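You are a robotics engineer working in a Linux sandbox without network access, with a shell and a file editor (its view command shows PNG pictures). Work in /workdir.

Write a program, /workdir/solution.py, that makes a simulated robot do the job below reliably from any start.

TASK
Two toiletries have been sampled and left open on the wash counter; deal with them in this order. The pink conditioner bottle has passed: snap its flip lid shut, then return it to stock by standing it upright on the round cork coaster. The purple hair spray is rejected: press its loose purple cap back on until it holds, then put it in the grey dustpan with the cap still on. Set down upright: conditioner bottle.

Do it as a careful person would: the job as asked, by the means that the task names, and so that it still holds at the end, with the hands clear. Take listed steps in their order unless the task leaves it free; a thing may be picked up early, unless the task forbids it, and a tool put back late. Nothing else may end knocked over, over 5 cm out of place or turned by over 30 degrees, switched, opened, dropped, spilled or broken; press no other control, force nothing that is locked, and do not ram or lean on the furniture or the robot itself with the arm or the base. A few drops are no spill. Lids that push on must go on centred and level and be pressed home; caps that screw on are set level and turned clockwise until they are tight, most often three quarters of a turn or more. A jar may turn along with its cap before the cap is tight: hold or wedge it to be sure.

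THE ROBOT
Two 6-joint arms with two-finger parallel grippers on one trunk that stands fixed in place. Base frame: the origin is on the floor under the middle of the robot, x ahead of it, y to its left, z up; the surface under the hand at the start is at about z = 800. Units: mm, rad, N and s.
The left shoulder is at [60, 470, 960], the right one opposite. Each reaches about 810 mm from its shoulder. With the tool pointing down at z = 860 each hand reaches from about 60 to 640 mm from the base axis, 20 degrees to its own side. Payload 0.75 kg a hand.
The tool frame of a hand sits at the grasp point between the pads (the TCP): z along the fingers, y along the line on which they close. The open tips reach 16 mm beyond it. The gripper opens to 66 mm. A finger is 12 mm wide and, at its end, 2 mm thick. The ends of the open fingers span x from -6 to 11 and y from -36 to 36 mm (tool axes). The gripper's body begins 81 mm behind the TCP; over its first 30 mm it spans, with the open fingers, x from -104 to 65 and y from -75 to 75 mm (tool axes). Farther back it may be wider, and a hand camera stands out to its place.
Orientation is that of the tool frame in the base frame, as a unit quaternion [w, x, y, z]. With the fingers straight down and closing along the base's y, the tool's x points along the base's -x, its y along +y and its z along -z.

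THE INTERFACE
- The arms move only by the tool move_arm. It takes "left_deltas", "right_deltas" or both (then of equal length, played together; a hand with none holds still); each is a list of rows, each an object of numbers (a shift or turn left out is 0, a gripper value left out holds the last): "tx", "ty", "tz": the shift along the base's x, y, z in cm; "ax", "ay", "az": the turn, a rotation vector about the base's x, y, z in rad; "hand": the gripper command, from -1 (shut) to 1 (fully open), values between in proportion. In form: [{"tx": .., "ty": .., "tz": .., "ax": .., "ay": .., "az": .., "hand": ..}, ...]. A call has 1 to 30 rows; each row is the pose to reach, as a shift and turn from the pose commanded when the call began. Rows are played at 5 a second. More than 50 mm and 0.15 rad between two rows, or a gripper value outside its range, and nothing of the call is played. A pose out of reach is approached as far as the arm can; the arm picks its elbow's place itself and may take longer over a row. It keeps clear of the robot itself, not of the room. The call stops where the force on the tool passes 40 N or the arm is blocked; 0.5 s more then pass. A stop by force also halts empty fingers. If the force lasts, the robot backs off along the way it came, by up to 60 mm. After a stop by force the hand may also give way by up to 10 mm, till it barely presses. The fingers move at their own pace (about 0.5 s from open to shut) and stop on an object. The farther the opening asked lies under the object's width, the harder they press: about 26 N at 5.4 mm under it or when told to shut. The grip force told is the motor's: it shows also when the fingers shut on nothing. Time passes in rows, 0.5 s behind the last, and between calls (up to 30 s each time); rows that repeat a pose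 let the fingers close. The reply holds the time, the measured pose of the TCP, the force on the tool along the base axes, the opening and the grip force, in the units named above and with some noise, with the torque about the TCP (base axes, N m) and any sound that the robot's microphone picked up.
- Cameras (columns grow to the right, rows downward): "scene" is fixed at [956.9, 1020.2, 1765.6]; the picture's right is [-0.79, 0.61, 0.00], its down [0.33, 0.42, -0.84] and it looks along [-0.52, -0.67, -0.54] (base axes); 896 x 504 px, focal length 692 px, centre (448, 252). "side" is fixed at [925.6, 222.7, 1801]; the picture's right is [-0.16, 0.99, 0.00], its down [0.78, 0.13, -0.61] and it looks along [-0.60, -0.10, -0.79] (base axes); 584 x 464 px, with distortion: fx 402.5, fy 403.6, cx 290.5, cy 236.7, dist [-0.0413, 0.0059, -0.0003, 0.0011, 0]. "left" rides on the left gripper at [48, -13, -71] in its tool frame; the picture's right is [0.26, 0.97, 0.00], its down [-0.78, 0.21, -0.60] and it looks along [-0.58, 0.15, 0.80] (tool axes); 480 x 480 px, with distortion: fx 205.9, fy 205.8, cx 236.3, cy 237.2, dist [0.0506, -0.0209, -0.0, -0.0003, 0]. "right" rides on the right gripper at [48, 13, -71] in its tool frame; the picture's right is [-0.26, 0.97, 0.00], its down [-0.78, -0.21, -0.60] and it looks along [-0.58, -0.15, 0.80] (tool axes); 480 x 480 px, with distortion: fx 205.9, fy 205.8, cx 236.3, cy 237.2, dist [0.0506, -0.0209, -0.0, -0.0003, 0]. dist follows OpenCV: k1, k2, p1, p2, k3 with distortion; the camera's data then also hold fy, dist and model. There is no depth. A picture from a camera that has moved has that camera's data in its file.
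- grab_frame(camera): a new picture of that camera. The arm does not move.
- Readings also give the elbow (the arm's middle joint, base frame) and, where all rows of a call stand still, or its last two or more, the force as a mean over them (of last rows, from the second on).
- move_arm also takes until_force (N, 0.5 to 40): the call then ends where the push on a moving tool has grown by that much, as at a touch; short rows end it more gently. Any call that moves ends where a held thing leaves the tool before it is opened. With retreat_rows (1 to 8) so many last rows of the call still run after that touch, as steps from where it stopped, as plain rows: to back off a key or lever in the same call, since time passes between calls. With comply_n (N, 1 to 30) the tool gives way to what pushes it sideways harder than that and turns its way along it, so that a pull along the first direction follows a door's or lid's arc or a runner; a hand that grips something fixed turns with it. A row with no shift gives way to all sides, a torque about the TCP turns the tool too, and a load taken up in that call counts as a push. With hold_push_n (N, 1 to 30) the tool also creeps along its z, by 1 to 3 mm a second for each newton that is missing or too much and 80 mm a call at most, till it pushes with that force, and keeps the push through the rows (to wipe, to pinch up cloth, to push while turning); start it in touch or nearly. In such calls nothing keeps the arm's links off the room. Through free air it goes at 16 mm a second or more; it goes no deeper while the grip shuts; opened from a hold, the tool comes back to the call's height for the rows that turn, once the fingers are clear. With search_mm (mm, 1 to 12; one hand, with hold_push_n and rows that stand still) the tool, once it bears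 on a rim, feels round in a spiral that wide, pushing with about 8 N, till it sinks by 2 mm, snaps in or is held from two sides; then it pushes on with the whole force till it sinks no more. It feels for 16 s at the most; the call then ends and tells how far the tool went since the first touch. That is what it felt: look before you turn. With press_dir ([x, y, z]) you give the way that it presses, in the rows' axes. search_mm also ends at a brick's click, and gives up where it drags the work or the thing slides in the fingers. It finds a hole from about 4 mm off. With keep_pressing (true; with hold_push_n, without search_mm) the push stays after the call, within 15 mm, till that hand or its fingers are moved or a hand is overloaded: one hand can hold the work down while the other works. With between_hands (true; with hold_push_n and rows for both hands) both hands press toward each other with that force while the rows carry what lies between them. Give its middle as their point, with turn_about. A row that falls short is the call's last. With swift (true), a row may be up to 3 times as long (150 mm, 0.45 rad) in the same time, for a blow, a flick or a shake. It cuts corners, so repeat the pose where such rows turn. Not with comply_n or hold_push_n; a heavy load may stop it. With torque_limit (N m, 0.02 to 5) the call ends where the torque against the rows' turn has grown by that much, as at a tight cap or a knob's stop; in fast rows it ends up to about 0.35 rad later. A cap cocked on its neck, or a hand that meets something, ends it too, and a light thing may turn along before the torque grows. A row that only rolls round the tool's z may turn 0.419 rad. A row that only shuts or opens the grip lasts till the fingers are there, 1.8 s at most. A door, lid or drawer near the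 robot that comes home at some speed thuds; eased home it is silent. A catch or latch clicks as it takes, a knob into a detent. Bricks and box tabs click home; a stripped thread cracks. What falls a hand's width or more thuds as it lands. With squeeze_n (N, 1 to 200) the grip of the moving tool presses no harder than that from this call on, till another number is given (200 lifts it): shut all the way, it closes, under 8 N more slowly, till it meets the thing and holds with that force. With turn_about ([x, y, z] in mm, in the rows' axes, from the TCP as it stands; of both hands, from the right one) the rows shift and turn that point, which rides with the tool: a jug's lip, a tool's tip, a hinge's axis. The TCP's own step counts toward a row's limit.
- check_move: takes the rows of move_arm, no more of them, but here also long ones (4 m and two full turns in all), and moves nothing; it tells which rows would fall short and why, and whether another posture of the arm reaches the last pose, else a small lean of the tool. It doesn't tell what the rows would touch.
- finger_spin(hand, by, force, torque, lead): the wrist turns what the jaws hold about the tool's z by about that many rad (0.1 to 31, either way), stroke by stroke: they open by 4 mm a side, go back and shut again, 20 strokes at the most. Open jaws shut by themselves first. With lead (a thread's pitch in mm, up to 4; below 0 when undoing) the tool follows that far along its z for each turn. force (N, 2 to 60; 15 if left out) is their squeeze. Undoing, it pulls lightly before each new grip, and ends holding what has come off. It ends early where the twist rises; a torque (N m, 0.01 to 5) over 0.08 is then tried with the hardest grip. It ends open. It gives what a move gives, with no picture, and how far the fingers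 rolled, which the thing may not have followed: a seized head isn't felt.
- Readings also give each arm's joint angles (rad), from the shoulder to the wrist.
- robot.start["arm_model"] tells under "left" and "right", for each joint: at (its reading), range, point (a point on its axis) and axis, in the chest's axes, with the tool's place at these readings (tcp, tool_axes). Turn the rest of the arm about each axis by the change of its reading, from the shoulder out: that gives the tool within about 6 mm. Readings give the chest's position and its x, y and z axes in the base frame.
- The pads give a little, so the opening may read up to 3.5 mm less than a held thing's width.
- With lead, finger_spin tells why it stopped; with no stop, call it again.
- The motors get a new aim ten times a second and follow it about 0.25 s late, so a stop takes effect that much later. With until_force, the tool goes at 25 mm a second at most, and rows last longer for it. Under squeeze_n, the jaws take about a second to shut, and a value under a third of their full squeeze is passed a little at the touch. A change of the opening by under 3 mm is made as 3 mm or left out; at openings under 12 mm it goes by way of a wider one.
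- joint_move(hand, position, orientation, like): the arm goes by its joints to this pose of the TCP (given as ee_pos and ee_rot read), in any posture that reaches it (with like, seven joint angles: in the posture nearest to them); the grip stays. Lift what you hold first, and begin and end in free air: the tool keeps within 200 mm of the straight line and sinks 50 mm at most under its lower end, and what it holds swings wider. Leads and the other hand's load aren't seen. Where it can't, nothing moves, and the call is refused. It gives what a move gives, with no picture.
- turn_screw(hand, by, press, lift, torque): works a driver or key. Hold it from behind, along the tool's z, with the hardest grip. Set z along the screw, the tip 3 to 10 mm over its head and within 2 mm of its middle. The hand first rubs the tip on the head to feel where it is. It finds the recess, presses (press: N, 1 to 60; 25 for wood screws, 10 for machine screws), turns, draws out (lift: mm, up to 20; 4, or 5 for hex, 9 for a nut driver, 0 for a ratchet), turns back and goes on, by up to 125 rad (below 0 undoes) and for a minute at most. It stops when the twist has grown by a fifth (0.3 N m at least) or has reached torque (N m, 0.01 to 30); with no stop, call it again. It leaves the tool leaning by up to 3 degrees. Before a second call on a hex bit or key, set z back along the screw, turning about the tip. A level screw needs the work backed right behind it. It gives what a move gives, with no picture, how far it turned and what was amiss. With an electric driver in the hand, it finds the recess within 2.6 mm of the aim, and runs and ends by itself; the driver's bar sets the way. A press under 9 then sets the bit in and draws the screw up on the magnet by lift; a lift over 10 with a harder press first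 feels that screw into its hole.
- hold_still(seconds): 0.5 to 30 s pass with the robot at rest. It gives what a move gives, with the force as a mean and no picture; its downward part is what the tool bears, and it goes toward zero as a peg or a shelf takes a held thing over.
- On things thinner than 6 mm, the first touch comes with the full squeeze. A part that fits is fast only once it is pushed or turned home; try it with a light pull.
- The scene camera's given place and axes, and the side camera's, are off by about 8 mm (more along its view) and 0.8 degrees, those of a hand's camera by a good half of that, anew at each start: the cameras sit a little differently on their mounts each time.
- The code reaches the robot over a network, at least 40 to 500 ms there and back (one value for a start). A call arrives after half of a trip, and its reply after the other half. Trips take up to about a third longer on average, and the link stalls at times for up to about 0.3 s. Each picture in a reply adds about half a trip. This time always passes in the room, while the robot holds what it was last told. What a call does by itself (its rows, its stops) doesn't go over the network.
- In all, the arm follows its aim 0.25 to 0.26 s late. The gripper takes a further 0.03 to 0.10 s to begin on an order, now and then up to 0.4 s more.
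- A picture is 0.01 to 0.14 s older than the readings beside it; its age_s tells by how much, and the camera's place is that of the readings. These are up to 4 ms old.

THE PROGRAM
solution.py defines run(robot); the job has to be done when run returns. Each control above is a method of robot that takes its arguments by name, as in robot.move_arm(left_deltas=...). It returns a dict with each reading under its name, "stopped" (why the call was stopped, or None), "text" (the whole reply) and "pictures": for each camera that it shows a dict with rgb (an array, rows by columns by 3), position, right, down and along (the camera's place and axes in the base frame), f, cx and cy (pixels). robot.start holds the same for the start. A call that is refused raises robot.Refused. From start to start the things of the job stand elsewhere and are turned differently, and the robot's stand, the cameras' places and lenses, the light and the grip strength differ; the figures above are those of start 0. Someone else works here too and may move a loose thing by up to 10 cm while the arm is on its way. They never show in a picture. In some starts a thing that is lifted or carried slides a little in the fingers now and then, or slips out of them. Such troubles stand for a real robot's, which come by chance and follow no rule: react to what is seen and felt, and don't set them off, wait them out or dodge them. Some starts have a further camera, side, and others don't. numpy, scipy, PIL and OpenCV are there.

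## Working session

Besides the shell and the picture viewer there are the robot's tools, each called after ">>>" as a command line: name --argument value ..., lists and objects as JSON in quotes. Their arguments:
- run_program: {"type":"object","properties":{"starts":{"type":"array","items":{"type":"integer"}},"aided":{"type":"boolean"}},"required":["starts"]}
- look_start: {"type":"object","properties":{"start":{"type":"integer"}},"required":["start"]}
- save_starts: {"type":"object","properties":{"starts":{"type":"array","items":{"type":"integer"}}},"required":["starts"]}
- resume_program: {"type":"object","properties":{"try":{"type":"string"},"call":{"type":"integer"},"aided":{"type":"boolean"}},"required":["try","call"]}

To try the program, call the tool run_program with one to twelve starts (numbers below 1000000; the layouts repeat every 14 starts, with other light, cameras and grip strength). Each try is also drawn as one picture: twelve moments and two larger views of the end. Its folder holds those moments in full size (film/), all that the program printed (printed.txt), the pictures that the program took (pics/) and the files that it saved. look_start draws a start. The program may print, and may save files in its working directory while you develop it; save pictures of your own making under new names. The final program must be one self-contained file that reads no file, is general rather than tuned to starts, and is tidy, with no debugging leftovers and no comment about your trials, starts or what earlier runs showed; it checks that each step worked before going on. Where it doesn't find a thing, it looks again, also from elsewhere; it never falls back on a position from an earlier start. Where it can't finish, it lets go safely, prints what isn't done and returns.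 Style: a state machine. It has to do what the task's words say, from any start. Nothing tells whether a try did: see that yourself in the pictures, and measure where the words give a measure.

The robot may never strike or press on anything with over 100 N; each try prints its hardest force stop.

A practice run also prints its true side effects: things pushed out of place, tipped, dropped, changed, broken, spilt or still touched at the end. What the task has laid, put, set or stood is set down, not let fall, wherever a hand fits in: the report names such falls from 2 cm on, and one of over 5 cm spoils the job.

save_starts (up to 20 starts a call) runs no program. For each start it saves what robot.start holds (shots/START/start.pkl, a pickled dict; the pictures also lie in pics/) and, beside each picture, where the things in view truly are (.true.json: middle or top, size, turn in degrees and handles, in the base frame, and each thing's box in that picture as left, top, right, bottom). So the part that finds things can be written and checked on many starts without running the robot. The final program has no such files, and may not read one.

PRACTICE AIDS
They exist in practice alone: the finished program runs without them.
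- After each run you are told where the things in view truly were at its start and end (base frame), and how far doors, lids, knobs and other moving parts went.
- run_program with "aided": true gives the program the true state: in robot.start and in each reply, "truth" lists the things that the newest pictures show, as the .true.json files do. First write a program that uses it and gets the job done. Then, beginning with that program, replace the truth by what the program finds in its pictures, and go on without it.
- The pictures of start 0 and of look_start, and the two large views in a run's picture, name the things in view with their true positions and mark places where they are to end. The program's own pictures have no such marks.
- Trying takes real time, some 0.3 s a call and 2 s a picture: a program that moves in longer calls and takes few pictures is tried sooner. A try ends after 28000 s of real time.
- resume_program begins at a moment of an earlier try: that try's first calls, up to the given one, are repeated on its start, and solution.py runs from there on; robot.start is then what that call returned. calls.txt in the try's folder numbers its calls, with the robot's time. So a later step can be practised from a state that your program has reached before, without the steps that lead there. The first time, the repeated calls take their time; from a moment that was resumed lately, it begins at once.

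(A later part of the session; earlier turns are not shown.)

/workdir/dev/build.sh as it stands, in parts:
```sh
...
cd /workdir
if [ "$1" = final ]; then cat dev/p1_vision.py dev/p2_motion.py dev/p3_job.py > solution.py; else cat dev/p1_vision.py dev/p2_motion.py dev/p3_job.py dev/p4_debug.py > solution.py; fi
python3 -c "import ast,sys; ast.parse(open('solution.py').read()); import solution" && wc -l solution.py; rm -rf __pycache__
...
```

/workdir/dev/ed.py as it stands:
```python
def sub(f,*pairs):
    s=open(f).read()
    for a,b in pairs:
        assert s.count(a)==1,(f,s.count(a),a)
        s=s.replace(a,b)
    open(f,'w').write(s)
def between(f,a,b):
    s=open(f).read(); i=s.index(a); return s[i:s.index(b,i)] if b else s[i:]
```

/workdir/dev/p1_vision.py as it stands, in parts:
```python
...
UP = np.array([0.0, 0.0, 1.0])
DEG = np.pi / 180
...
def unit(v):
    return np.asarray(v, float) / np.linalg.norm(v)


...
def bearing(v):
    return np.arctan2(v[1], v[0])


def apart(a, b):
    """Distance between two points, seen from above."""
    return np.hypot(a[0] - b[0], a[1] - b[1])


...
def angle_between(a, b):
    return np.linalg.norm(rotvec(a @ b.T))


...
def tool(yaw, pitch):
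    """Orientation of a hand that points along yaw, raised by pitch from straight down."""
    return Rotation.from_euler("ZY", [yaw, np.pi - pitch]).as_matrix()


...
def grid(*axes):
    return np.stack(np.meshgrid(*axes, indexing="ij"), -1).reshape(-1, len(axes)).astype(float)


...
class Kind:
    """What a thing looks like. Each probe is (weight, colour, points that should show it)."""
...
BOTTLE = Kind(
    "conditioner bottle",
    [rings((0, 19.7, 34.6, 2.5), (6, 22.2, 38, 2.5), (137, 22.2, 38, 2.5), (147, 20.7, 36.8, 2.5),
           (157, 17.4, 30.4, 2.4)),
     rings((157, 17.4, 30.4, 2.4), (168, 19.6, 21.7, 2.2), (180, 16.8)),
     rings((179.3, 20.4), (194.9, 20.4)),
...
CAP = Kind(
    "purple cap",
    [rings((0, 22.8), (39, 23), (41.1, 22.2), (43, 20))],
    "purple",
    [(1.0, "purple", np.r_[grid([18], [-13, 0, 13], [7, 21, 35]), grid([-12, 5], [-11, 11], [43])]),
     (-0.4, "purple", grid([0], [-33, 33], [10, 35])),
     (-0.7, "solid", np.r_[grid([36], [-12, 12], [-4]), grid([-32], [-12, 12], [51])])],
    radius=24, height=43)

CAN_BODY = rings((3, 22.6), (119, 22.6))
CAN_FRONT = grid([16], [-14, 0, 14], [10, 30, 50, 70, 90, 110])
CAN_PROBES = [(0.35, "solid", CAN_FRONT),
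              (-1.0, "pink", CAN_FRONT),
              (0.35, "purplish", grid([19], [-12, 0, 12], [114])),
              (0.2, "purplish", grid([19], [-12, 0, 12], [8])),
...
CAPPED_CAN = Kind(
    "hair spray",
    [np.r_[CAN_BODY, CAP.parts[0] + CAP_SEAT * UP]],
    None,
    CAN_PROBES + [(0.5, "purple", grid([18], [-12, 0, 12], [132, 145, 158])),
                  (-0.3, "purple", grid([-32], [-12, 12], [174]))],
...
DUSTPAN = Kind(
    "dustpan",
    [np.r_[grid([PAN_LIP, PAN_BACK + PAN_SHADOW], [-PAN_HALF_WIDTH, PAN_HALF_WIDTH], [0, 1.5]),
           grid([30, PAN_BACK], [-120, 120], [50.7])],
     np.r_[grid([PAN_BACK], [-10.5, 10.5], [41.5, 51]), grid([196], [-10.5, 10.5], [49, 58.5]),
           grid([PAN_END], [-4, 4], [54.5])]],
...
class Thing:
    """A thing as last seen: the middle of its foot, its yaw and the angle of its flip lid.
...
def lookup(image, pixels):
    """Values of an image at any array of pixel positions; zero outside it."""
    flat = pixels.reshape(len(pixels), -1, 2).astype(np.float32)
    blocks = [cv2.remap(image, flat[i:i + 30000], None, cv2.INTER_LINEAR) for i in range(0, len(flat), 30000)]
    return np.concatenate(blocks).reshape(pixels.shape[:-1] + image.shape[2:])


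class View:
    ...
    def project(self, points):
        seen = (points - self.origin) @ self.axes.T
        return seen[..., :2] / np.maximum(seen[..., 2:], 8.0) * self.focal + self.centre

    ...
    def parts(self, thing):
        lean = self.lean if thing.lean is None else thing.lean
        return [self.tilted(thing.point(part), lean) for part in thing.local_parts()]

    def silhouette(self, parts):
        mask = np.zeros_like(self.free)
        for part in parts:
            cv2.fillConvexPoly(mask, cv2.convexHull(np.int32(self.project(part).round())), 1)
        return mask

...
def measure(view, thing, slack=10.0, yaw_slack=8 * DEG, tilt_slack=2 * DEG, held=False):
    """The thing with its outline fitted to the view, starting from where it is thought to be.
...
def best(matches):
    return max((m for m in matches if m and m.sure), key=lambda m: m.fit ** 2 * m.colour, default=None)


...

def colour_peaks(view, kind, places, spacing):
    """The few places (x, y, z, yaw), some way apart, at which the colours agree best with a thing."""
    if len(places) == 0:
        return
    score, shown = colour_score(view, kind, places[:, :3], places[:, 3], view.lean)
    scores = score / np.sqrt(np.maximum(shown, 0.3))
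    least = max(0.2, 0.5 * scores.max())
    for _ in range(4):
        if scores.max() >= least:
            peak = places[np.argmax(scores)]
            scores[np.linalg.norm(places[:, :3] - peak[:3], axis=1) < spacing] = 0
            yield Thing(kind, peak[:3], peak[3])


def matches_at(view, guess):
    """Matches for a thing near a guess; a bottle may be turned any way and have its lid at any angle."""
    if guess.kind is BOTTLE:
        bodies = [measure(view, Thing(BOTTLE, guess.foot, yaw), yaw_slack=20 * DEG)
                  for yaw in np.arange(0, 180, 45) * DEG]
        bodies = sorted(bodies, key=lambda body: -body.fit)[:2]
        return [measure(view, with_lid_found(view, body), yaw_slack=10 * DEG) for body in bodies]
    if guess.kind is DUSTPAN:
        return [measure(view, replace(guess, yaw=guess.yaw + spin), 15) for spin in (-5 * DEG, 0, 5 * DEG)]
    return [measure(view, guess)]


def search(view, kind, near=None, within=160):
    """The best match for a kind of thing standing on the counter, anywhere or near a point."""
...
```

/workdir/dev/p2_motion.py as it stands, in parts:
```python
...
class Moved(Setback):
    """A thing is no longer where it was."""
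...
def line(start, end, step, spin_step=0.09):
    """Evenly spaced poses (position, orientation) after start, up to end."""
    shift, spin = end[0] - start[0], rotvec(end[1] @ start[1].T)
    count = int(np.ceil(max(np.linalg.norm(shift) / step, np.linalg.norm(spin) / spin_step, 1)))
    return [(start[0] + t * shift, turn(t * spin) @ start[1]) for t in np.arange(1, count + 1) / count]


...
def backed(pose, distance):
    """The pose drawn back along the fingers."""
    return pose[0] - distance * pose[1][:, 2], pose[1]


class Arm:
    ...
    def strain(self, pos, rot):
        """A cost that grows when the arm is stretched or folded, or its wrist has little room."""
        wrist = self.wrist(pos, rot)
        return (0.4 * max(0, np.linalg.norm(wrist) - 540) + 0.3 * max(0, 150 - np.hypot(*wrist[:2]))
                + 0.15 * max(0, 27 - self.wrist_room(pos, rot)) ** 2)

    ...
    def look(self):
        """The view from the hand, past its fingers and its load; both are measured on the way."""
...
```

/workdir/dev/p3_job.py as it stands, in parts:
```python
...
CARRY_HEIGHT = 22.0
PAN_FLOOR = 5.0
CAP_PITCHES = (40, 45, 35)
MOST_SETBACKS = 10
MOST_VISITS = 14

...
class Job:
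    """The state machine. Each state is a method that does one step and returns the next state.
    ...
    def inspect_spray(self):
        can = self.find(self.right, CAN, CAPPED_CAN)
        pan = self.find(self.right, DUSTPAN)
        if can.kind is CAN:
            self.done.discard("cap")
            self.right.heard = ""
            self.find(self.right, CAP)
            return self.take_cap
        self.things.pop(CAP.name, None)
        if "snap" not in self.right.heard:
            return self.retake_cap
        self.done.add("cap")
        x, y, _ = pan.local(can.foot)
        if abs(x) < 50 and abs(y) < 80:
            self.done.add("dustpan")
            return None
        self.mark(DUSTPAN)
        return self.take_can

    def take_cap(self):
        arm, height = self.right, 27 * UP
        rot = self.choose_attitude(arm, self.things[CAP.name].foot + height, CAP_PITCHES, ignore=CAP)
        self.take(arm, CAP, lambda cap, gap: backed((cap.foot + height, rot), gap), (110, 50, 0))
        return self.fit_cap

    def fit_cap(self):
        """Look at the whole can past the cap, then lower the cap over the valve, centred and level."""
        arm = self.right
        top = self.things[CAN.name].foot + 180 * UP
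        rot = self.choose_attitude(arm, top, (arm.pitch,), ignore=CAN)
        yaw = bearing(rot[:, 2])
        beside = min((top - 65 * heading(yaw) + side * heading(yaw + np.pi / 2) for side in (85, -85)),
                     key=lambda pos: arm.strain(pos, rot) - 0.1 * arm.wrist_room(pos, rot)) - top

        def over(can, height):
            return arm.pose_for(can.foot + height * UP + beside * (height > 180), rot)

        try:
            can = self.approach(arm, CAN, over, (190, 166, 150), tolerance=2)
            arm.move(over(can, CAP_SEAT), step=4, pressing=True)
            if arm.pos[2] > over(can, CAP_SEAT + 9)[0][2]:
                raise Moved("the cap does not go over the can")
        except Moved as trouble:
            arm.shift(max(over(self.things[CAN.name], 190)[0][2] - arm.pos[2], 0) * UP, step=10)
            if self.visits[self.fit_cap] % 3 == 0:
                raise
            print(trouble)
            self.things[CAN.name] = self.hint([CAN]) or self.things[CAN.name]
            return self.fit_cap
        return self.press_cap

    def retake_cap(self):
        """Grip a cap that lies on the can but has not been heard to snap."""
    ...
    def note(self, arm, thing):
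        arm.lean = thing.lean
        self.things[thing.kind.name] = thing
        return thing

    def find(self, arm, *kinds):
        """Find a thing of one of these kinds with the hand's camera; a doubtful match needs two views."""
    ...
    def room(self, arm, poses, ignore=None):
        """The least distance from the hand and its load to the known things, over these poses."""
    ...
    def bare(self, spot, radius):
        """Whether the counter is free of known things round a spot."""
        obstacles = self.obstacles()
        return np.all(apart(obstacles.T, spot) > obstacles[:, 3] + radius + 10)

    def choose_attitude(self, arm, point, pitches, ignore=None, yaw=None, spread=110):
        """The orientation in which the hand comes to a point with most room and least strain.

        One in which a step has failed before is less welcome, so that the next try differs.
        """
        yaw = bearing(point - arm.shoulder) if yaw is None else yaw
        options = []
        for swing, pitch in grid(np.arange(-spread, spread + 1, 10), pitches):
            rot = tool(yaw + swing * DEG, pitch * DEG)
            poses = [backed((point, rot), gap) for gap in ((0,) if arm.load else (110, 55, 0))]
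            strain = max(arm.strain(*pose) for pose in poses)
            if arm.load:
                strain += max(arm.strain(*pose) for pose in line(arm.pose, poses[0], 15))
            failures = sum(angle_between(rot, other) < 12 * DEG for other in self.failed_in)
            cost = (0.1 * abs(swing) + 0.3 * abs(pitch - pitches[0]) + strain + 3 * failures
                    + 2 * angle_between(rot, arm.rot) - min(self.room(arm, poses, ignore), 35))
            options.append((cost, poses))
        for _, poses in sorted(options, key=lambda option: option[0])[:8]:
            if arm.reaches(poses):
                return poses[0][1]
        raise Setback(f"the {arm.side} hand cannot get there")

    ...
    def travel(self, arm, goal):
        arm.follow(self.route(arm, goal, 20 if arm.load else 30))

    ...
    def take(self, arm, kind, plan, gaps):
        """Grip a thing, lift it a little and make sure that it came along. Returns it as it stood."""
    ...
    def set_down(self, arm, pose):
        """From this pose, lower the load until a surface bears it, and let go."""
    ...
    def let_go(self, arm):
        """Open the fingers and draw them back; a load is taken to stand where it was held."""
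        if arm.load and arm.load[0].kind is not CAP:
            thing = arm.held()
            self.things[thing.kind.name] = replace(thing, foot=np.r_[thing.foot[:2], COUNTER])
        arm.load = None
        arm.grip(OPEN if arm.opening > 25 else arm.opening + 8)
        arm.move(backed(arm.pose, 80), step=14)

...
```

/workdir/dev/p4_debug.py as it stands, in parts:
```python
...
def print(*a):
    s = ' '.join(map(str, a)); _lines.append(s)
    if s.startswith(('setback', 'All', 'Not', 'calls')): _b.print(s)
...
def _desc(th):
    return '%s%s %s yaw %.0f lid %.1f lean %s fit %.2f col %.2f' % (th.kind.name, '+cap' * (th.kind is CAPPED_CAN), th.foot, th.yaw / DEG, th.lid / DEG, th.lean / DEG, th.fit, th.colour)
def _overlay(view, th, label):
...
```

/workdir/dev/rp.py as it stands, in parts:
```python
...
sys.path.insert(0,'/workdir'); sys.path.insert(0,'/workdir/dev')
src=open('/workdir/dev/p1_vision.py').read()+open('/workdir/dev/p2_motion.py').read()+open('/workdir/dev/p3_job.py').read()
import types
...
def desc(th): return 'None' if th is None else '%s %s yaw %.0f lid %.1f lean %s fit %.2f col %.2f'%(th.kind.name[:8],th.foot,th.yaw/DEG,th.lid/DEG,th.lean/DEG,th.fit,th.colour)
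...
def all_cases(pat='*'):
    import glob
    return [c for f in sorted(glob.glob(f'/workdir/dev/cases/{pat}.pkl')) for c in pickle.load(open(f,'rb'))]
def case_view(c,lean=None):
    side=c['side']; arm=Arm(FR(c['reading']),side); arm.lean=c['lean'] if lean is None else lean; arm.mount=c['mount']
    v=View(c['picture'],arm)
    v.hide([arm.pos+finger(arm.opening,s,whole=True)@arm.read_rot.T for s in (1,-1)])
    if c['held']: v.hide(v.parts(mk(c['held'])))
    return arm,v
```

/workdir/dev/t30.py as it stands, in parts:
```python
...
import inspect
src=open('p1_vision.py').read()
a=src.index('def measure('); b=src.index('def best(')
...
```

View /workdir/dev/s.png

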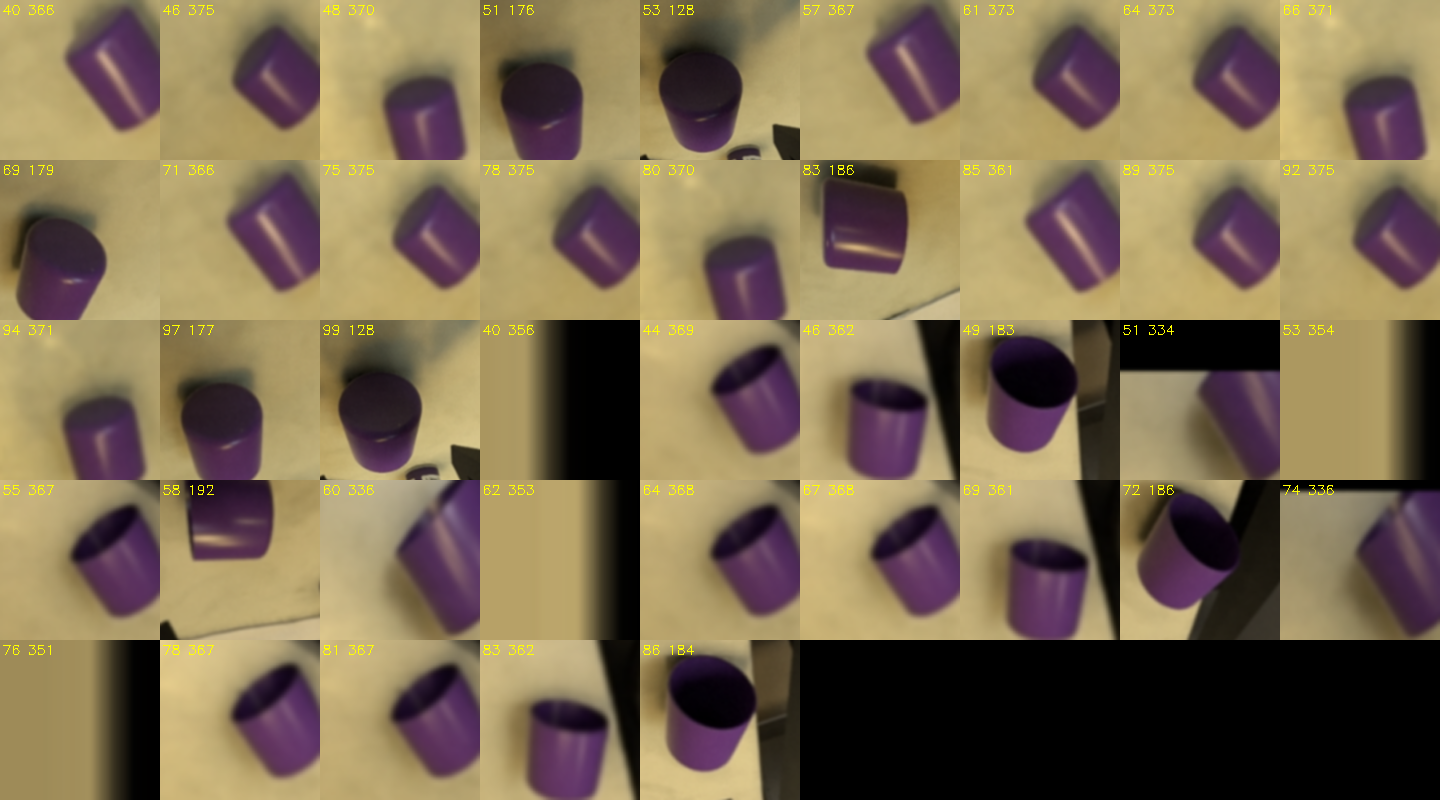

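```bash
cd /workdir/dev; python3 - <<'EOF'
from ed import *
sub('p1_vision.py',
('''    radius=24, height=43)

''','''    radius=24, height=43)
UPTURNED_CAP = replace(CAP, parts=[(CAP.height * UP - CAP.parts[0])])
LYING_CAP = replace(CAP, parts=[CAP.parts[0][:, ::-1] * [-1, 1, 1] + [21.5, 0, 23.5]],  # open toward its x
                    radius=32, height=47, round=False)
CAPS = (CAP, LYING_CAP, UPTURNED_CAP)

'''),
('''def colour_peaks(''','''def ends_agree(view, cap):
    """Whether the end of a cap that faces the camera is dark inside just if it is the open one."""
    points, = view.parts(cap)
    rim, top = points[:40], points[-40:]
    brightness = view.rgb.mean(2)
    for end, other in ((rim, top), (top, rim)):
        middle = end.mean(0)
        if unit(middle - other.mean(0)) @ unit(view.origin - middle) > 0.3:
            inside = lookup(brightness, view.project(middle + (end - middle) * [[[0.3]], [[0.7]]]))
            wall = lookup(brightness, view.project(0.5 * (points + points.mean(0))))
            return (np.percentile(inside, 25) < 0.35 * np.percentile(wall, 85)) == (end is rim)
    return True


def colour_peaks('''),
('''    if guess.kind is DUSTPAN:
        return [measure(view, replace(guess, yaw''','''    if guess.kind in CAPS:
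        yaws = [0.0] if guess.kind.round else np.arange(0, 360, 30) * DEG
        caps = [measure(view, replace(guess, yaw=yaw), yaw_slack=15 * DEG) for yaw in yaws]
        return [cap for cap in caps if ends_agree(view, cap)]
    if guess.kind is DUSTPAN:
        return [measure(view, replace(guess, yaw'''))
sub('p3_job.py',
('''            self.find(self.right, CAP)
''','''            self.things[CAP.name] = Thing(CAP, self.find(self.right, *CAPS).foot)
'''),
(between('p3_job.py','    def take_cap(self):','    def fit_cap'),
'''    def take_cap(self):
        """Grip the cap; a close look first tells if it stands on its rim or has fallen over."""
        arm, cap, height = self.right, self.things[CAP.name], 27 * UP
        if cap.kind is LYING_CAP:
            rot = self.choose_attitude(arm, cap.foot + height, TURNING_PITCHES, ignore=CAP, yaw=cap.yaw, spread=0)
        else:
            pitches = CAP_PITCHES if cap.kind is CAP else TURNING_PITCHES
            rot = self.choose_attitude(arm, cap.foot + height, pitches, ignore=CAP)

        def grasp(cap, gap):
            return backed((cap.foot + height, rot), gap)

        self.travel(arm, grasp(cap, 110))
        view = arm.look()
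        seen = best(search(view, kind, cap.foot) for kind in CAPS)
        if seen is None:
            raise Moved("lost sight of the cap")
        self.note(arm, seen)
        if seen.kind is not cap.kind or apart(seen.foot, cap.foot) > 45 or np.cos(seen.yaw - cap.yaw) < 0.985:
            return self.take_cap
        self.take(arm, cap.kind, grasp, (110, 50, 0))
        return self.fit_cap if cap.kind is CAP else self.turn_cap

    def turn_cap(self):
        """Tip a fallen cap by a quarter turn toward standing on its rim, and set it down again."""
        arm = self.right
        pitch = min(TURNING_PITCHES) if arm.rot[2, 0] < 0 else max(TURNING_PITCHES)
        pos, rot = arm.pos, self.choose_attitude(arm, arm.pos, (pitch,), ignore=CAP, spread=180)
        self.travel(arm, (pos, rot))
        self.set_down(arm, (pos - CARRY_HEIGHT * UP, rot))
        return self.inspect_spray

'''),
('''CAP_PITCHES = (40, 45, 35)
''','''CAP_PITCHES = (40, 45, 35)
TURNING_PITCHES = (50, -40)
'''),
('''        One in which a step has failed before is less welcome, so that the next try differs.
''','''        A pitch below zero stands for a hand rolled over, with its camera on top. An orientation in
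        which a step has failed before is less welcome, so that the next try differs.
'''),
('''            rot = tool(yaw + swing * DEG, pitch * DEG)
''','''            rot = tool(yaw + swing * DEG + np.pi * (pitch < 0), pitch * DEG)
'''),
('''            cost = (0.1 * abs(swing) + 0.3 * abs(pitch - pitches[0]) + strain + 3 * failures
                    + 2 * angle_between(rot, arm.rot) - min(self.room(arm, poses, ignore), 35))
            options.append((cost, poses))
''','''            room = self.room(arm, poses, ignore)
            cost = (0.1 * abs(swing) + 0.3 * abs(abs(pitch) - abs(pitches[0])) + strain + 3 * failures
                    + 2 * angle_between(rot, arm.rot) - min(room, 35))
            if room > -10:
                options.append((cost, poses))
'''),
('''arm.load[0].kind is not CAP:''','''arm.load[0].kind not in CAPS:'''))
sub('p4_debug.py',("'+cap' * (th.kind is CAPPED_CAN)","'+cap' * (th.kind is CAPPED_CAN) + '/lying' * (th.kind is LYING_CAP) + '/upturned' * (th.kind is UPTURNED_CAP)"))
EOF
cat reg.py | head -60; ls cases | wc -l; ls cases | cut -c1-3 | sort | uniq -c; cat t25.py
```

```text
"""regression cases from printed.txt + log.pkl"""
import re,glob,os,pickle,numpy as np
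DEG=np.pi/180
def nums(s): return np.array([float(x) for x in s.split()])
PAT=re.compile(r'\s*(\d+) (see|LOST|held) ([a-z +]+?) \[(.*?)\] yaw (\S+) lid (\S+) lean \[(.*?)\] fit (\S+) col (\S+)')
TN={'conditioner bottle': ('conditioner bottle', 97.5), 'purple cap': ('lid', 21.5), 'hair spray': ('hair spray can', 77), 'coaster': ('coaster', 3), 'dustpan': ('dustpan', 5)}
def cases(run):
    L=pickle.load(open(f'/workdir/runs/{run}/log.pkl','rb')); out=[]
    state=None; mount={'left':np.zeros(3),'right':np.zeros(3)}; lean={'left':np.zeros(2),'right':np.zeros(2)}; known={}; held=None
    for ln in open(f'/workdir/runs/{run}/'+('debug.txt' if os.path.exists(f'/workdir/runs/{run}/debug.txt') else 'printed.txt')):
        if re.match(r'^[a-z_]+$',ln.strip()) and ln[0]!=' ': state=ln.strip()
        m=re.match(r'\s*mount (\w+) \[(.*?)\]',ln)
        if m: mount[m[1]]=nums(m[2])
        m=PAT.match(ln)
        if not m: continue
        n=int(m[1]); th=dict(kind=m[3],foot=nums(m[4]),yaw=float(m[5])*DEG,lid=float(m[6])*DEG,lean=nums(m[7])*DEG,fit=float(m[8]),colour=float(m[9]))
        if L[n][0]!='grab_frame': continue
        side=L[n][1]['camera']
        name=m[3].replace('+cap','')
        tr=None
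        t=re.search(r'true \[(.*?)\] err',ln)
        if t:
            tr=dict(foot=nums(t[1])-[0,0,TN[name][1]])
            y=re.search(r'tilt \S+ yaw (\S+) lid (\S+)',ln)
            if y: tr.update(yaw=float(y[1])*DEG,lid=float(y[2])*DEG if y[2]!='None' else 0)
        c=dict(run=run,n=n,side=side,state=state,what=m[2],got=th,true=tr,known=known.get(name),lean=lean[side],mount=mount[side],held=held[1] if held and held[0]==n and m[2]!='held' else None,
               picture=L[n][2]['pictures'][side],reading={k:v for k,v in L[n][3].items() if k not in('pictures','truth','text')},others={k:v for k,v in known.items() if k!=name})
        out.append(c)
        if m[2]=='held': held=(n,th)
        if m[2]=='see': known[name]=th; lean[side]=th['lean']
    return out
if __name__=='__main__':
    import sys
    os.makedirs('cases',exist_ok=True)
    for pat in sys.argv[1:]:
        for d in sorted(glob.glob('/workdir/runs/'+pat)):
            r=os.path.basename(d); c=cases(r); pickle.dump(c,open(f'cases/{r}.pkl','wb')); print(r,len(c))
39
      1 013
      2 014
      2 015
      6 016
      6 017
      8 018
      2 020
     12 021
# lookout searches on logged views
from rp import *
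import time,sys
from collections import defaultdict
R=defaultdict(list)
for c in all_cases(sys.argv[1] if len(sys.argv)>1 else '*'):
    if not c['state'].startswith('inspect') or c['what']!='see' or not c['true']: continue
    arm,v=case_view(c); k=KINDS[c['got']['kind']]
    if k in (COASTER,DUSTPAN):
        for o in c['others'].values():
            o=mk(o)
            if o.kind.height>100: v.hide(v.parts(replace(o,lean=None)))
    kinds=(CAN,CAPPED_CAN) if k.name=='hair spray' else (k,)
    t=time.time(); f=best(search(v,kk,c['true']['foot']+[30,30,0],190) for kk in kinds); f=f and best([f,measure(v,f)]); t=time.time()-t
    e=f and f.foot-c['true']['foot']
    bad=f is None or np.hypot(*e[:2])>22 or f.kind is not k or f.fit<k.least_fit+.15
    if f and k is BOTTLE: bad|=abs(np.sin(f.yaw-c['true']['yaw']))>.17 or abs(f.lid-c['true']['lid'])>12*DEG
    if f: R[k.name].append((f.fit,f.colour,t))
    if bad: print(c['run'],c['n'],desc(f),'err',e,c['true'].get('yaw',0)/DEG,c['true'].get('lid',0)/DEG)
np.set_printoptions(precision=2)
for k,v in R.items(): print(k,len(v),np.min(v,0),np.median(v,0))
```

```bash
cd /workdir/dev; python3 reg.py '022_*' '023_*' '024_*' > /dev/null; cat > t46.py <<'EOF'
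# three-kind cap search on logged views (lookout + first stop)
from rp import *
import time
R=[];Q=[]
def sc(m): return 0 if m is None else m.fit**2*m.colour
prev=None
for c in all_cases(sys.argv[1] if len(sys.argv)>1 else '*'):
    if c['got']['kind']!='purple cap' or c['what']=='held' or not c['true']: continue
    arm,v=case_view(c); d=np.linalg.norm(c['true']['foot']-v.origin)
    if d<160: continue
    t=time.time(); ms=[search(v,k,c['true']['foot']+[10,10,0],160) for k in CAPS]; t=time.time()-t
    lying=c['true']['foot'][2]>801.5
    w=best(ms)
    (R if d<260 else Q).append([lying]+[sc(m) for m in ms]+[t])
    if lying or w is None or w.kind is not CAP and d<260 or apart(w.foot,c['true']['foot'])>30:
        print(c['run'],c['n'],'%.0f'%d,'lying'*lying,w and CAPS.index(w.kind),[m and '%.2f/%.2f/%.0f'%(m.fit,m.colour,m.yaw/DEG) for m in ms],w and w.foot-c['true']['foot'],flush=True)
np.set_printoptions(precision=2)
for A in (R,Q):
    A=np.array(A,float); U=A[A[:,0]==0]; print(len(U),'upright: own min',U[:,1].min(),'ratios',np.sort(U[:,2]/(U[:,1]+1e-9))[::-1][:12],np.sort(U[:,3]/(U[:,1]+1e-9))[::-1][:6],'t',U[:,4].mean())
EOF
timeout 570 python3 t46.py '02*'
```

```text
Traceback (most recent call last):
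  File "/workdir/dev/t46.py", line 16, in <module>
    print(c['run'],c['n'],'%.0f'%d,'lying'*lying,w and CAPS.index(w.kind),[m and '%.2f/%.2f/%.0f'%(m.fit,m.colour,m.yaw/DEG) for m in ms],w and w.foot-c['true']['foot'],flush=True)
                                   ~~~~~~~^~~~~~
TypeError: can't multiply sequence by non-int of type 'numpy.bool'
```

```bash
cd /workdir/dev; sed -i "s/lying=c\['true'\]\['foot'\]\[2\]>801.5/lying=bool(c['true']['foot'][2]>801.5)/" t46.py; timeout 570 python3 t46.py '02*'
```

```text
024_start4203 48 386 lying 1 ['0.78/1.00/0', '0.86/0.98/34', None] [34.  10.8  2.3]
024_start4203 51 189 lying 1 ['0.61/0.69/0', '0.85/0.73/31', None] [ 17.6 -10.5   7.4]
024_start4203 66 387 lying 1 ['0.78/1.00/0', '0.86/0.97/34', None] [33.3 11.2  2.4]
024_start4203 69 190 lying 1 [None, '0.83/0.61/34', None] [19.8 -8.7  6.1]
024_start4203 80 387 lying 1 ['0.77/1.00/0', '0.86/0.97/34', None] [32.7  9.6  2. ]
024_start4203 83 199 lying None [None, None, None] None
024_start4203 94 387 lying 1 ['0.78/1.00/0', '0.86/0.97/34', None] [33.4  9.9  1.6]
024_start4203 97 189 lying 1 ['0.61/0.72/0', '0.85/0.74/31', None] [ 17.  -10.9   7.3]
024_start4206 46 376 lying 1 ['0.74/1.00/0', '0.86/1.00/242', None] [19.2 10.2 -4.6]
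024_start4206 49 191 lying 1 [None, '0.83/0.97/239', None] [15.2 -3.6 -1.8]
024_start4206 55 381 lying 1 ['0.74/0.83/0', '0.86/0.84/241', None] [ 6.9  9.9 -4.2]
024_start4206 58 199 lying 1 [None, '0.85/0.41/241', None] [-11.6  -6.5 -11.5]
024_start4206 69 375 lying 1 ['0.73/1.00/0', '0.86/1.00/241', None] [15.4  7.2 -5. ]
024_start4206 72 194 lying 1 [None, '0.80/0.67/240', None] [15.  -3.5 -5.1]
024_start4206 83 376 lying 1 ['0.73/1.00/0', '0.86/1.00/241', None] [15.3  6.9 -5.1]
024_start4206 86 192 lying 1 [None, '0.83/0.97/58', None] [13.  -8.9 -4.5]
67 upright: own min 0.3853019498046414 ratios [0.67 0.63 0.6  0.58 0.58 0.58 0.58 0.57 0.57 0.57 0.57 0.57] [0.52 0.43 0.   0.   0.   0.  ] t 0.3666850168313553
48 upright: own min 0.5976184819423079 ratios [0.92 0.92 0.92 0.91 0.91 0.91 0.91 0.9  0.9  0.9  0.9  0.9 ] [0. 0. 0. 0. 0. 0.] t 0.22419676184654236
```

```bash
cd /workdir/dev; python3 - <<'EOF'
from ed import *
sub('p1_vision.py',
(between('p1_vision.py','UPTURNED_CAP = ','CAPS = ('),
'''
UPTURNED_CAP = replace(CAP, parts=[CAP.height * UP - CAP.parts[0]])

LYING_CAP = Kind(
    CAP.name,
    [CAP.parts[0][:, ::-1] * [-1, 1, 1] + [21.5, 0, 23.5]],  # open toward its x
    "purple",
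    [(1.0, "purple", grid([-10, 10], [-12, 0, 12], [12, 35])),
     (-0.5, "purple", np.r_[grid([0], [-40, 40], [10, 35]), grid([42], [-12, 12], [-4]), grid([-40], [-12, 12], [55])])],
    radius=32, height=47, round=False)

'''),
('''    brightness = view.rgb.mean(2)
''','''    brightness = view.rgb.mean(2)
    wall = brightness[view.silhouette([points]) > 0]
'''),
('''        if unit(middle - other.mean(0)) @ unit(view.origin - middle) > 0.3:
''','''        if wall.size and unit(middle - other.mean(0)) @ unit(view.origin - middle) > 0.3:
'''),
('''            wall = lookup(brightness, view.project(0.5 * (points + points.mean(0))))
''',''))
EOF
cat > t47.py <<'EOF'
from rp import *
from collections import defaultdict
R=defaultdict(list)
for c in all_cases(sys.argv[1] if len(sys.argv)>1 else '*'):
    if not c['got']['kind'].startswith('purple cap') or c['what']=='held' or not c['true']: continue
    arm,view=case_view(c); d=np.linalg.norm(c['true']['foot']-view.origin)
    if d<160: continue
    lying=bool(c['true']['foot'][2]>801.5)
    cap=search(view,LYING_CAP if lying else CAP,c['true']['foot'],100)
    if cap is None: print('none',c['run'],c['n']); continue
    points, = view.parts(cap)
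    rim, top = points[:40], points[-40:]
    brightness = view.rgb.mean(2)
    wall = brightness[view.silhouette([points]) > 0]
    for end, other in ((rim, top), (top, rim)):
        middle = end.mean(0); f=unit(middle - other.mean(0)) @ unit(view.origin - middle)
        if f > 0.2:
            inside = lookup(brightness, view.project(middle + (end - middle) * [[[0.3]], [[0.7]]]))
            r=np.percentile(inside, 25) / np.percentile(wall, 85)
            if lying: print(c['run'],c['n'],'d %.0f facing %.2f ratio %.2f'%(d,f,r),'rim' if end is rim else 'top',desc(cap))
            else: R[d<260].append(r)
for k,v in R.items(): print(k,np.sort(v)[:8]*100)
EOF
python3 t47.py '02*'
```

```text
024_start4203 48 d 386 facing 0.47 ratio 0.63 top purple c [ 363.8 -454.3  805. ] yaw 34 lid 0.0 lean [-3.  -3.6] fit 0.86 col 0.95
024_start4203 51 d 189 facing 0.70 ratio 0.46 top purple c [ 347.5 -475.5  809.8] yaw 31 lid 0.0 lean [-4.4 -1.2] fit 0.85 col 1.00
024_start4203 66 d 387 facing 0.47 ratio 0.63 top purple c [ 363.3 -453.8  804.9] yaw 34 lid 0.0 lean [-2.9 -3.5] fit 0.86 col 0.94
024_start4203 69 d 190 facing 0.64 ratio 0.61 top purple c [ 349.8 -473.7  808.5] yaw 34 lid 0.0 lean [-4.  -2.3] fit 0.83 col 0.94
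024_start4203 80 d 387 facing 0.47 ratio 0.63 top purple c [ 362.3 -455.6  805.2] yaw 34 lid 0.0 lean [-3.2 -3.4] fit 0.86 col 0.95
024_start4203 94 d 387 facing 0.47 ratio 0.62 top purple c [ 363.  -455.3  804.8] yaw 34 lid 0.0 lean [-3.1 -3.4] fit 0.86 col 0.94
024_start4203 97 d 189 facing 0.70 ratio 0.47 top purple c [ 347.  -475.9  809.8] yaw 32 lid 0.0 lean [-4.6 -1.1] fit 0.85 col 1.00
024_start4206 46 d 376 facing 0.36 ratio 0.21 rim purple c [ 263.4 -276.3  797. ] yaw 241 lid 0.0 lean [-2.7 -2.3] fit 0.86 col 1.00
024_start4206 49 d 191 facing 0.66 ratio 0.05 rim purple c [ 259.4 -290.3  800.8] yaw 239 lid 0.0 lean [-2.  -2.4] fit 0.83 col 1.00
024_start4206 55 d 381 facing 0.36 ratio 0.26 rim purple c [ 250.8 -277.3  798.7] yaw 242 lid 0.0 lean [-3.1 -2. ] fit 0.86 col 1.00
024_start4206 69 d 375 facing 0.35 ratio 0.22 rim purple c [ 259.6 -279.2  796.1] yaw 241 lid 0.0 lean [-3.3 -1.5] fit 0.86 col 1.00
024_start4206 72 d 194 facing 0.51 ratio 0.08 rim purple c [ 258.9 -290.2  797.6] yaw 240 lid 0.0 lean [-3.5 -1.7] fit 0.80 col 0.99
024_start4206 83 d 376 facing 0.35 ratio 0.22 rim purple c [ 259.5 -279.7  796.5] yaw 241 lid 0.0 lean [-3.4 -1.5] fit 0.86 col 1.00
024_start4206 86 d 192 facing 0.67 ratio 0.05 rim purple c [ 258.9 -291.2  800.4] yaw 239 lid 0.0 lean [-2.1 -1.9] fit 0.83 col 1.00
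False [82.1 82.4 82.7 82.7 82.9 83.  83.5 83.8]
True [93.6 94.  94.4 94.5 94.9 95.1 95.2 95.2]
```

```bash
cd /workdir/dev; sed -i 's/< 0.35 \* np.percentile(wall, 85)/< 0.3 * np.percentile(wall, 85)/' p1_vision.py
cat > p7_lay.py <<'EOF'

# ================= LAY TEST (development only): the program first lays the cap on its side or its top =================
MOST_SETBACKS = 5
_lay = {}
_take_cap = Job.take_cap
def _tc(s):
    if not _lay:
        _lay['rng'] = np.random.default_rng(int(abs(s.robot.start['left_ee_pos'][0] * 1000 + s.robot.start['right_ee_pos'][1] * 10)))
        _lay['left'] = 2 if _lay['rng'].random() < 0.3 else 1
    if not _lay['left']: return _take_cap(s)
    rng, arm, cap, height = _lay['rng'], s.right, s.things[CAP.name], 27 * UP
    if 'yaw' in _lay:
        cap = s.note(arm, search(arm.look(), LYING_CAP, cap.foot))
        if np.cos(cap.yaw - _lay['yaw']) < 0: cap.yaw += np.pi
        rot = s.choose_attitude(arm, cap.foot + height, TURNING_PITCHES, ignore=CAP, yaw=cap.yaw + np.pi, spread=0)
    else:
        try: rot = s.choose_attitude(arm, cap.foot + height, (rng.choice(TURNING_PITCHES),), ignore=CAP, spread=180)
        except Setback: rot = s.choose_attitude(arm, cap.foot + height, TURNING_PITCHES, ignore=CAP, spread=180)
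    _lay['left'] -= 1
    s.take(arm, cap.kind, lambda cap, gap: backed((cap.foot + height, rot), gap), (110, 50, 0))
    pitch = min(TURNING_PITCHES) if arm.rot[2, 0] < 0 else max(TURNING_PITCHES)
    pos = arm.pos
    for _ in range(30):
        p = pos + np.r_[rng.uniform(-10, 70), rng.uniform(-90, 20), 0]
        if s.bare(p, 50): pos = p; break
    for _ in range(30):
        try:
            rot = s.choose_attitude(arm, pos, (pitch,), ignore=CAP, yaw=rng.uniform(0, 2 * np.pi), spread=0)
            if s.room(arm, [(pos - 22 * UP, rot), backed((pos - 22 * UP, rot), 80)]) > 15 and max(arm.strain(*q) for q in line(arm.pose, (pos, rot), 15)) < 10: break
        except Setback: pass
    else: rot = s.choose_attitude(arm, pos, (pitch,), ignore=CAP, spread=180)
    _lay['yaw'] = bearing(rot[:, 2])
    s.travel(arm, (pos, rot)); s.set_down(arm, (pos - CARRY_HEIGHT * UP, rot))
    print('setback-test laid, open toward', round(_lay['yaw'] / DEG), 'pitch', pitch, 'left', _lay['left'])
    return s.inspect_spray
_tc.__name__ = 'take_cap'
Job.take_cap = _tc
def _skip(s):
    s.done |= {'lid', 'coaster'}
    s.find(s.left, BOTTLE)
_skip.__name__ = 'inspect_bottle'
Job.inspect_bottle = _skip
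def _stop(s): return None
_stop.__name__ = 'take_can'
Job.take_can = _stop
EOF
cd ..; cat dev/p1_vision.py dev/p2_motion.py dev/p3_job.py dev/p4_debug.py dev/p7_lay.py > solution.py; python3 -c "import solution"; rm -rf __pycache__
```

```text
(no output)
```

>>> run_program --starts '[4300,4301,4302,4303,4304,4305,4306,4307]' --aided true

```text
start 4300: the program ran to its end; ended at 111 s after 84 calls; force stops 0; side effects: none; picture: runs/025_start4300/film.png
truly, at the start (base frame, mm): conditioner bottle flip lid middle [565.0, 270.0, 1012.0], turned to 120.0 degrees (shut 0.0, open 150.0); conditioner bottle middle [530.0, 270.0, 897.0], turned -90.0 degrees; coaster middle [350.0, 320.0, 803.0], turned -90.0 degrees; hair spray can middle [442.0, -159.0, 877.0], turned 61.0 degrees; dustpan top [420.0, 130.0, 805.0], turned -90.0 degrees
truly, at the end (base frame, mm): conditioner bottle flip lid middle [565.0, 270.0, 1012.0], turned to 120.0 degrees (shut 0.0, open 150.0); conditioner bottle middle [530.0, 270.0, 897.0], turned -90.0 degrees; coaster middle [350.0, 320.0, 803.0], turned -90.0 degrees; hair spray can middle [442.0, -159.0, 877.0], turned 61.0 degrees; dustpan top [420.0, 130.0, 805.0], turned -90.0 degrees
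truly, parts that move: conditioner bottle flip lid turns from 0 (shut) to 150 (open) degrees: 120 at the start, 120 to 120 on the way, 120 at the end; top left vanity drawer slides from 0 (shut) to 465 (open) mm: 0 at the start, 0 to 0 on the way, 0 at the end
setback-test laid, open toward 19 pitch -40 left 1
setback: the right hand cannot get there
setback: the right hand cannot get there
setback: the right hand cannot get there
setback: the right hand cannot get there
setback: the right hand cannot get there
setback: the right hand cannot get there
Not done: cap the hair spray; put the hair spray in the dustpan
calls 84 clock 110.8 real 166

start 4301: the program ran to its end; ended at 157 s after 121 calls; force stops 0; side effects: none; picture: runs/025_start4301/film.png
truly, at the start (base frame, mm): conditioner bottle flip lid middle [515.0, 70.0, 1012.0], turned to 120.0 degrees (shut 0.0, open 150.0); conditioner bottle middle [480.0, 70.0, 897.0], turned -90.0 degrees; coaster middle [300.0, 120.0, 803.0], turned -90.0 degrees; hair spray can middle [417.0, -340.0, 877.0], turned 152.0 degrees; dustpan top [370.0, -70.0, 805.0], turned -90.0 degrees; lid middle [290.0, -280.0, 821.0], turned -90.0 degrees; dustpan middle [370.0, -32.0, 832.0], turned -90.0 degrees
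truly, at the end (base frame, mm): conditioner bottle flip lid middle [515.0, 70.0, 1012.0], turned to 120.0 degrees (shut 0.0, open 150.0); conditioner bottle middle [480.0, 70.0, 897.0], turned -90.0 degrees; coaster middle [300.0, 120.0, 803.0], turned -90.0 degrees; hair spray can middle [415.0, -348.0, 877.0], turned 152.0 degrees; dustpan top [370.0, -70.0, 805.0], turned -90.0 degrees; lid middle [415.0, -348.0, 944.0], turned -153.0 degrees; dustpan middle [370.0, -32.0, 832.0], turned -90.0 degrees
truly, parts that move: conditioner bottle flip lid turns from 0 (shut) to 150 (open) degrees: 120 at the start, 120 to 120 on the way, 120 at the end; top left vanity drawer slides from 0 (shut) to 465 (open) mm: 0 at the start, 0 to 0 on the way, 0 at the end; pop-up plug slides from 0 (shut) to 11 (open) mm: -0 at the start, -0 to -0 on the way, -0 at the end
setback-test laid, open toward -24 pitch 50 left 0
Not done: put the hair spray in the dustpan
calls 121 clock 157.1 real 268

start 4302: the program ran to its end; ended at 177 s after 125 calls; force stops 0; side effects: none; picture: runs/025_start4302/film.png
truly, at the start (base frame, mm): conditioner bottle flip lid middle [565.0, 120.0, 1012.0], turned to 120.0 degrees (shut 0.0, open 150.0); conditioner bottle middle [530.0, 120.0, 897.0], turned -90.0 degrees; coaster middle [350.0, 170.0, 803.0], turned -90.0 degrees; hair spray can middle [418.0, -204.0, 877.0], turned -2.0 degrees; dustpan top [420.0, -20.0, 805.0], turned -90.0 degrees; lid middle [340.0, -230.0, 821.0], turned -90.0 degrees; dustpan middle [420.0, 18.0, 832.0], turned -90.0 degrees
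truly, at the end (base frame, mm): conditioner bottle flip lid middle [565.0, 120.0, 1012.0], turned to 120.0 degrees (shut 0.0, open 150.0); conditioner bottle middle [530.0, 120.0, 897.0], turned -90.0 degrees; coaster middle [350.0, 170.0, 803.0], turned -90.0 degrees; hair spray can middle [413.0, -206.0, 877.0], turned -1.0 degrees; dustpan top [420.0, -20.0, 805.0], turned -90.0 degrees; lid middle [413.0, -206.0, 944.0], turned -84.0 degrees; dustpan middle [420.0, 18.0, 832.0], turned -90.0 degrees
truly, parts that move: conditioner bottle flip lid turns from 0 (shut) to 150 (open) degrees: 120 at the start, 120 to 120 on the way, 120 at the end; top left vanity drawer slides from 0 (shut) to 465 (open) mm: 0 at the start, 0 to 0 on the way, 0 at the end; pop-up plug slides from 0 (shut) to 11 (open) mm: -0 at the start, -0 to -0 on the way, -0 at the end
setback-test laid, open toward 139 pitch 50 left 0
setback: the right hand cannot get there
Not done: put the hair spray in the dustpan
calls 125 clock 177.3 real 269

start 4303: the program ran to its end; ended at 175 s after 113 calls; force stops 0; side effects: none; picture: runs/025_start4303/film.png
truly, at the start (base frame, mm): conditioner bottle flip lid middle [565.0, 70.0, 1012.0], turned to 120.0 degrees (shut 0.0, open 150.0); conditioner bottle middle [530.0, 70.0, 897.0], turned -90.0 degrees; coaster middle [350.0, 120.0, 803.0], turned -90.0 degrees; hair spray can middle [422.0, -358.0, 877.0], turned -20.0 degrees; dustpan top [420.0, -70.0, 805.0], turned -90.0 degrees; lid middle [340.0, -280.0, 821.0], turned -90.0 degrees; dustpan middle [420.0, -32.0, 832.0], turned -90.0 degrees
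truly, at the end (base frame, mm): conditioner bottle flip lid middle [565.0, 70.0, 1012.0], turned to 120.0 degrees (shut 0.0, open 150.0); conditioner bottle middle [530.0, 70.0, 897.0], turned -90.0 degrees; coaster middle [350.0, 120.0, 803.0], turned -90.0 degrees; hair spray can middle [421.0, -355.0, 877.0], turned -20.0 degrees; dustpan top [420.0, -70.0, 805.0], turned -90.0 degrees; lid middle [421.0, -355.0, 944.0], turned -98.0 degrees; dustpan middle [420.0, -32.0, 832.0], turned -90.0 degrees
truly, parts that move: conditioner bottle flip lid turns from 0 (shut) to 150 (open) degrees: 120 at the start, 120 to 120 on the way, 120 at the end; top left vanity drawer slides from 0 (shut) to 465 (open) mm: 0 at the start, 0 to 0 on the way, 0 at the end; second left vanity drawer slides from 0 (shut) to 465 (open) mm: 0 at the start, 0 to 0 on the way, 0 at the end
setback-test laid, open toward -8 pitch -40 left 0
Not done: put the hair spray in the dustpan
calls 113 clock 174.6 real 257

start 4304: the program ran to its end; ended at 162 s after 129 calls; force stops 0; side effects: none; picture: runs/025_start4304/film.png
truly, at the start (base frame, mm): conditioner bottle flip lid middle [515.0, 170.0, 1012.0], turned to 120.0 degrees (shut 0.0, open 150.0); conditioner bottle middle [480.0, 170.0, 897.0], turned -90.0 degrees; coaster middle [300.0, 220.0, 803.0], turned -90.0 degrees; hair spray can middle [410.0, -209.0, 877.0], turned 58.0 degrees; dustpan top [370.0, 30.0, 805.0], turned -90.0 degrees; lid middle [290.0, -180.0, 821.0], turned -90.0 degrees; dustpan middle [370.0, 68.0, 832.0], turned -90.0 degrees; hairbrush middle [576.0, 313.0, 820.0], turned -42.0 degrees
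truly, at the end (base frame, mm): conditioner bottle flip lid middle [515.0, 170.0, 1012.0], turned to 120.0 degrees (shut 0.0, open 150.0); conditioner bottle middle [480.0, 170.0, 897.0], turned -90.0 degrees; coaster middle [300.0, 220.0, 803.0], turned -90.0 degrees; hair spray can middle [413.0, -210.0, 877.0], turned 58.0 degrees; dustpan top [370.0, 30.0, 805.0], turned -90.0 degrees; lid middle [413.0, -210.0, 944.0], turned -77.0 degrees; dustpan middle [370.0, 68.0, 832.0], turned -90.0 degrees; hairbrush middle [576.0, 313.0, 820.0], turned -42.0 degrees
truly, parts that move: conditioner bottle flip lid turns from 0 (shut) to 150 (open) degrees: 120 at the start, 120 to 120 on the way, 120 at the end; top left vanity drawer slides from 0 (shut) to 465 (open) mm: 0 at the start, 0 to 0 on the way, 0 at the end; pop-up plug slides from 0 (shut) to 11 (open) mm: -0 at the start, -0 to -0 on the way, -0 at the end
setback-test laid, open toward 21 pitch 50 left 0
Not done: put the hair spray in the dustpan
calls 129 clock 162.0 real 277

start 4305: the program ran to its end; ended at 198 s after 116 calls; force stops 0; side effects: none; picture: runs/025_start4305/film.png
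truly, at the start (base frame, mm): conditioner bottle flip lid middle [515.0, 120.0, 1012.0], turned to 120.0 degrees (shut 0.0, open 150.0); conditioner bottle middle [480.0, 120.0, 897.0], turned -90.0 degrees; coaster middle [300.0, 170.0, 803.0], turned -90.0 degrees; hair spray can middle [369.0, -343.0, 877.0], turned -137.0 degrees; dustpan top [370.0, -20.0, 805.0], turned -90.0 degrees; lid middle [290.0, -230.0, 821.0], turned -90.0 degrees; dustpan middle [370.0, 18.0, 832.0], turned -90.0 degrees
truly, at the end (base frame, mm): conditioner bottle flip lid middle [515.0, 120.0, 1012.0], turned to 120.0 degrees (shut 0.0, open 150.0); conditioner bottle middle [480.0, 120.0, 897.0], turned -90.0 degrees; coaster middle [300.0, 170.0, 803.0], turned -90.0 degrees; hair spray can middle [363.0, -342.0, 877.0], turned -137.0 degrees; dustpan top [370.0, -20.0, 805.0], turned -90.0 degrees; lid middle [363.0, -342.0, 944.0], turned -35.0 degrees; dustpan middle [370.0, 18.0, 832.0], turned -90.0 degrees
truly, parts that move: conditioner bottle flip lid turns from 0 (shut) to 150 (open) degrees: 120 at the start, 120 to 120 on the way, 120 at the end; top left vanity drawer slides from 0 (shut) to 465 (open) mm: 0 at the start, 0 to 0 on the way, 0 at the end
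setback-test laid, open toward -111 pitch -40 left 0
Not done: put the hair spray in the dustpan
calls 116 clock 197.8 real 295

start 4306: the program ran to its end; ended at 122 s after 86 calls; force stops 0; side effects: none; picture: runs/025_start4306/film.png
truly, at the start (base frame, mm): conditioner bottle flip lid middle [515.0, 70.0, 1012.0], turned to 120.0 degrees (shut 0.0, open 150.0); conditioner bottle middle [480.0, 70.0, 897.0], turned -90.0 degrees; coaster middle [300.0, 120.0, 803.0], turned -90.0 degrees; hair spray can middle [414.0, -394.0, 877.0], turned 173.0 degrees; dustpan top [370.0, -70.0, 805.0], turned -90.0 degrees; lid middle [290.0, -280.0, 821.0], turned -90.0 degrees; dustpan middle [370.0, -32.0, 832.0], turned -90.0 degrees
truly, at the end (base frame, mm): conditioner bottle flip lid middle [515.0, 70.0, 1012.0], turned to 120.0 degrees (shut 0.0, open 150.0); conditioner bottle middle [480.0, 70.0, 897.0], turned -90.0 degrees; coaster middle [300.0, 120.0, 803.0], turned -90.0 degrees; hair spray can middle [414.0, -394.0, 877.0], turned 173.0 degrees; dustpan top [370.0, -70.0, 805.0], turned -90.0 degrees; lid middle [354.0, -271.0, 824.0], turned 53.0 degrees; dustpan middle [370.0, -32.0, 832.0], turned -90.0 degrees
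truly, parts that move: conditioner bottle flip lid turns from 0 (shut) to 150 (open) degrees: 120 at the start, 120 to 120 on the way, 120 at the end; top left vanity drawer slides from 0 (shut) to 465 (open) mm: 0 at the start, 0 to 0 on the way, 0 at the end; second left vanity drawer slides from 0 (shut) to 465 (open) mm: 0 at the start, 0 to 0 on the way, 0 at the end
setback-test laid, open toward -38 pitch 50 left 1
setback: the right hand cannot get there
setback: the right hand cannot get there
setback: the right hand cannot get there
setback: the right hand cannot get there
setback: the right hand cannot get there
setback: the right hand cannot get there
Not done: cap the hair spray; put the hair spray in the dustpan
calls 86 clock 122.2 real 191

start 4307: the program ran to its end; ended at 195 s after 121 calls; force stops 0; side effects: none; picture: runs/025_start4307/film.png
truly, at the start (base frame, mm): conditioner bottle flip lid middle [565.0, 120.0, 1012.0], turned to 120.0 degrees (shut 0.0, open 150.0); conditioner bottle middle [530.0, 120.0, 897.0], turned -90.0 degrees; coaster middle [350.0, 170.0, 803.0], turned -90.0 degrees; hair spray can middle [479.0, -303.0, 877.0], turned 177.0 degrees; dustpan top [420.0, -20.0, 805.0], turned -90.0 degrees; lid middle [340.0, -230.0, 821.0], turned -90.0 degrees; dustpan middle [420.0, 18.0, 832.0], turned -90.0 degrees
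truly, at the end (base frame, mm): conditioner bottle flip lid middle [565.0, 120.0, 1012.0], turned to 120.0 degrees (shut 0.0, open 150.0); conditioner bottle middle [530.0, 120.0, 897.0], turned -90.0 degrees; coaster middle [350.0, 170.0, 803.0], turned -90.0 degrees; hair spray can middle [475.0, -300.0, 877.0], turned 176.0 degrees; dustpan top [420.0, -20.0, 805.0], turned -90.0 degrees; lid middle [475.0, -300.0, 944.0], turned -95.0 degrees; dustpan middle [420.0, 18.0, 832.0], turned -90.0 degrees
truly, parts that move: conditioner bottle flip lid turns from 0 (shut) to 150 (open) degrees: 120 at the start, 120 to 120 on the way, 120 at the end; top left vanity drawer slides from 0 (shut) to 465 (open) mm: 0 at the start, 0 to 0 on the way, 0 at the end; pop-up plug slides from 0 (shut) to 11 (open) mm: -0 at the start, -0 to -0 on the way, -0 at the end
setback-test laid, open toward 65 pitch 50 left 0
Not done: put the hair spray in the dustpan
calls 121 clock 195.0 real 283
```

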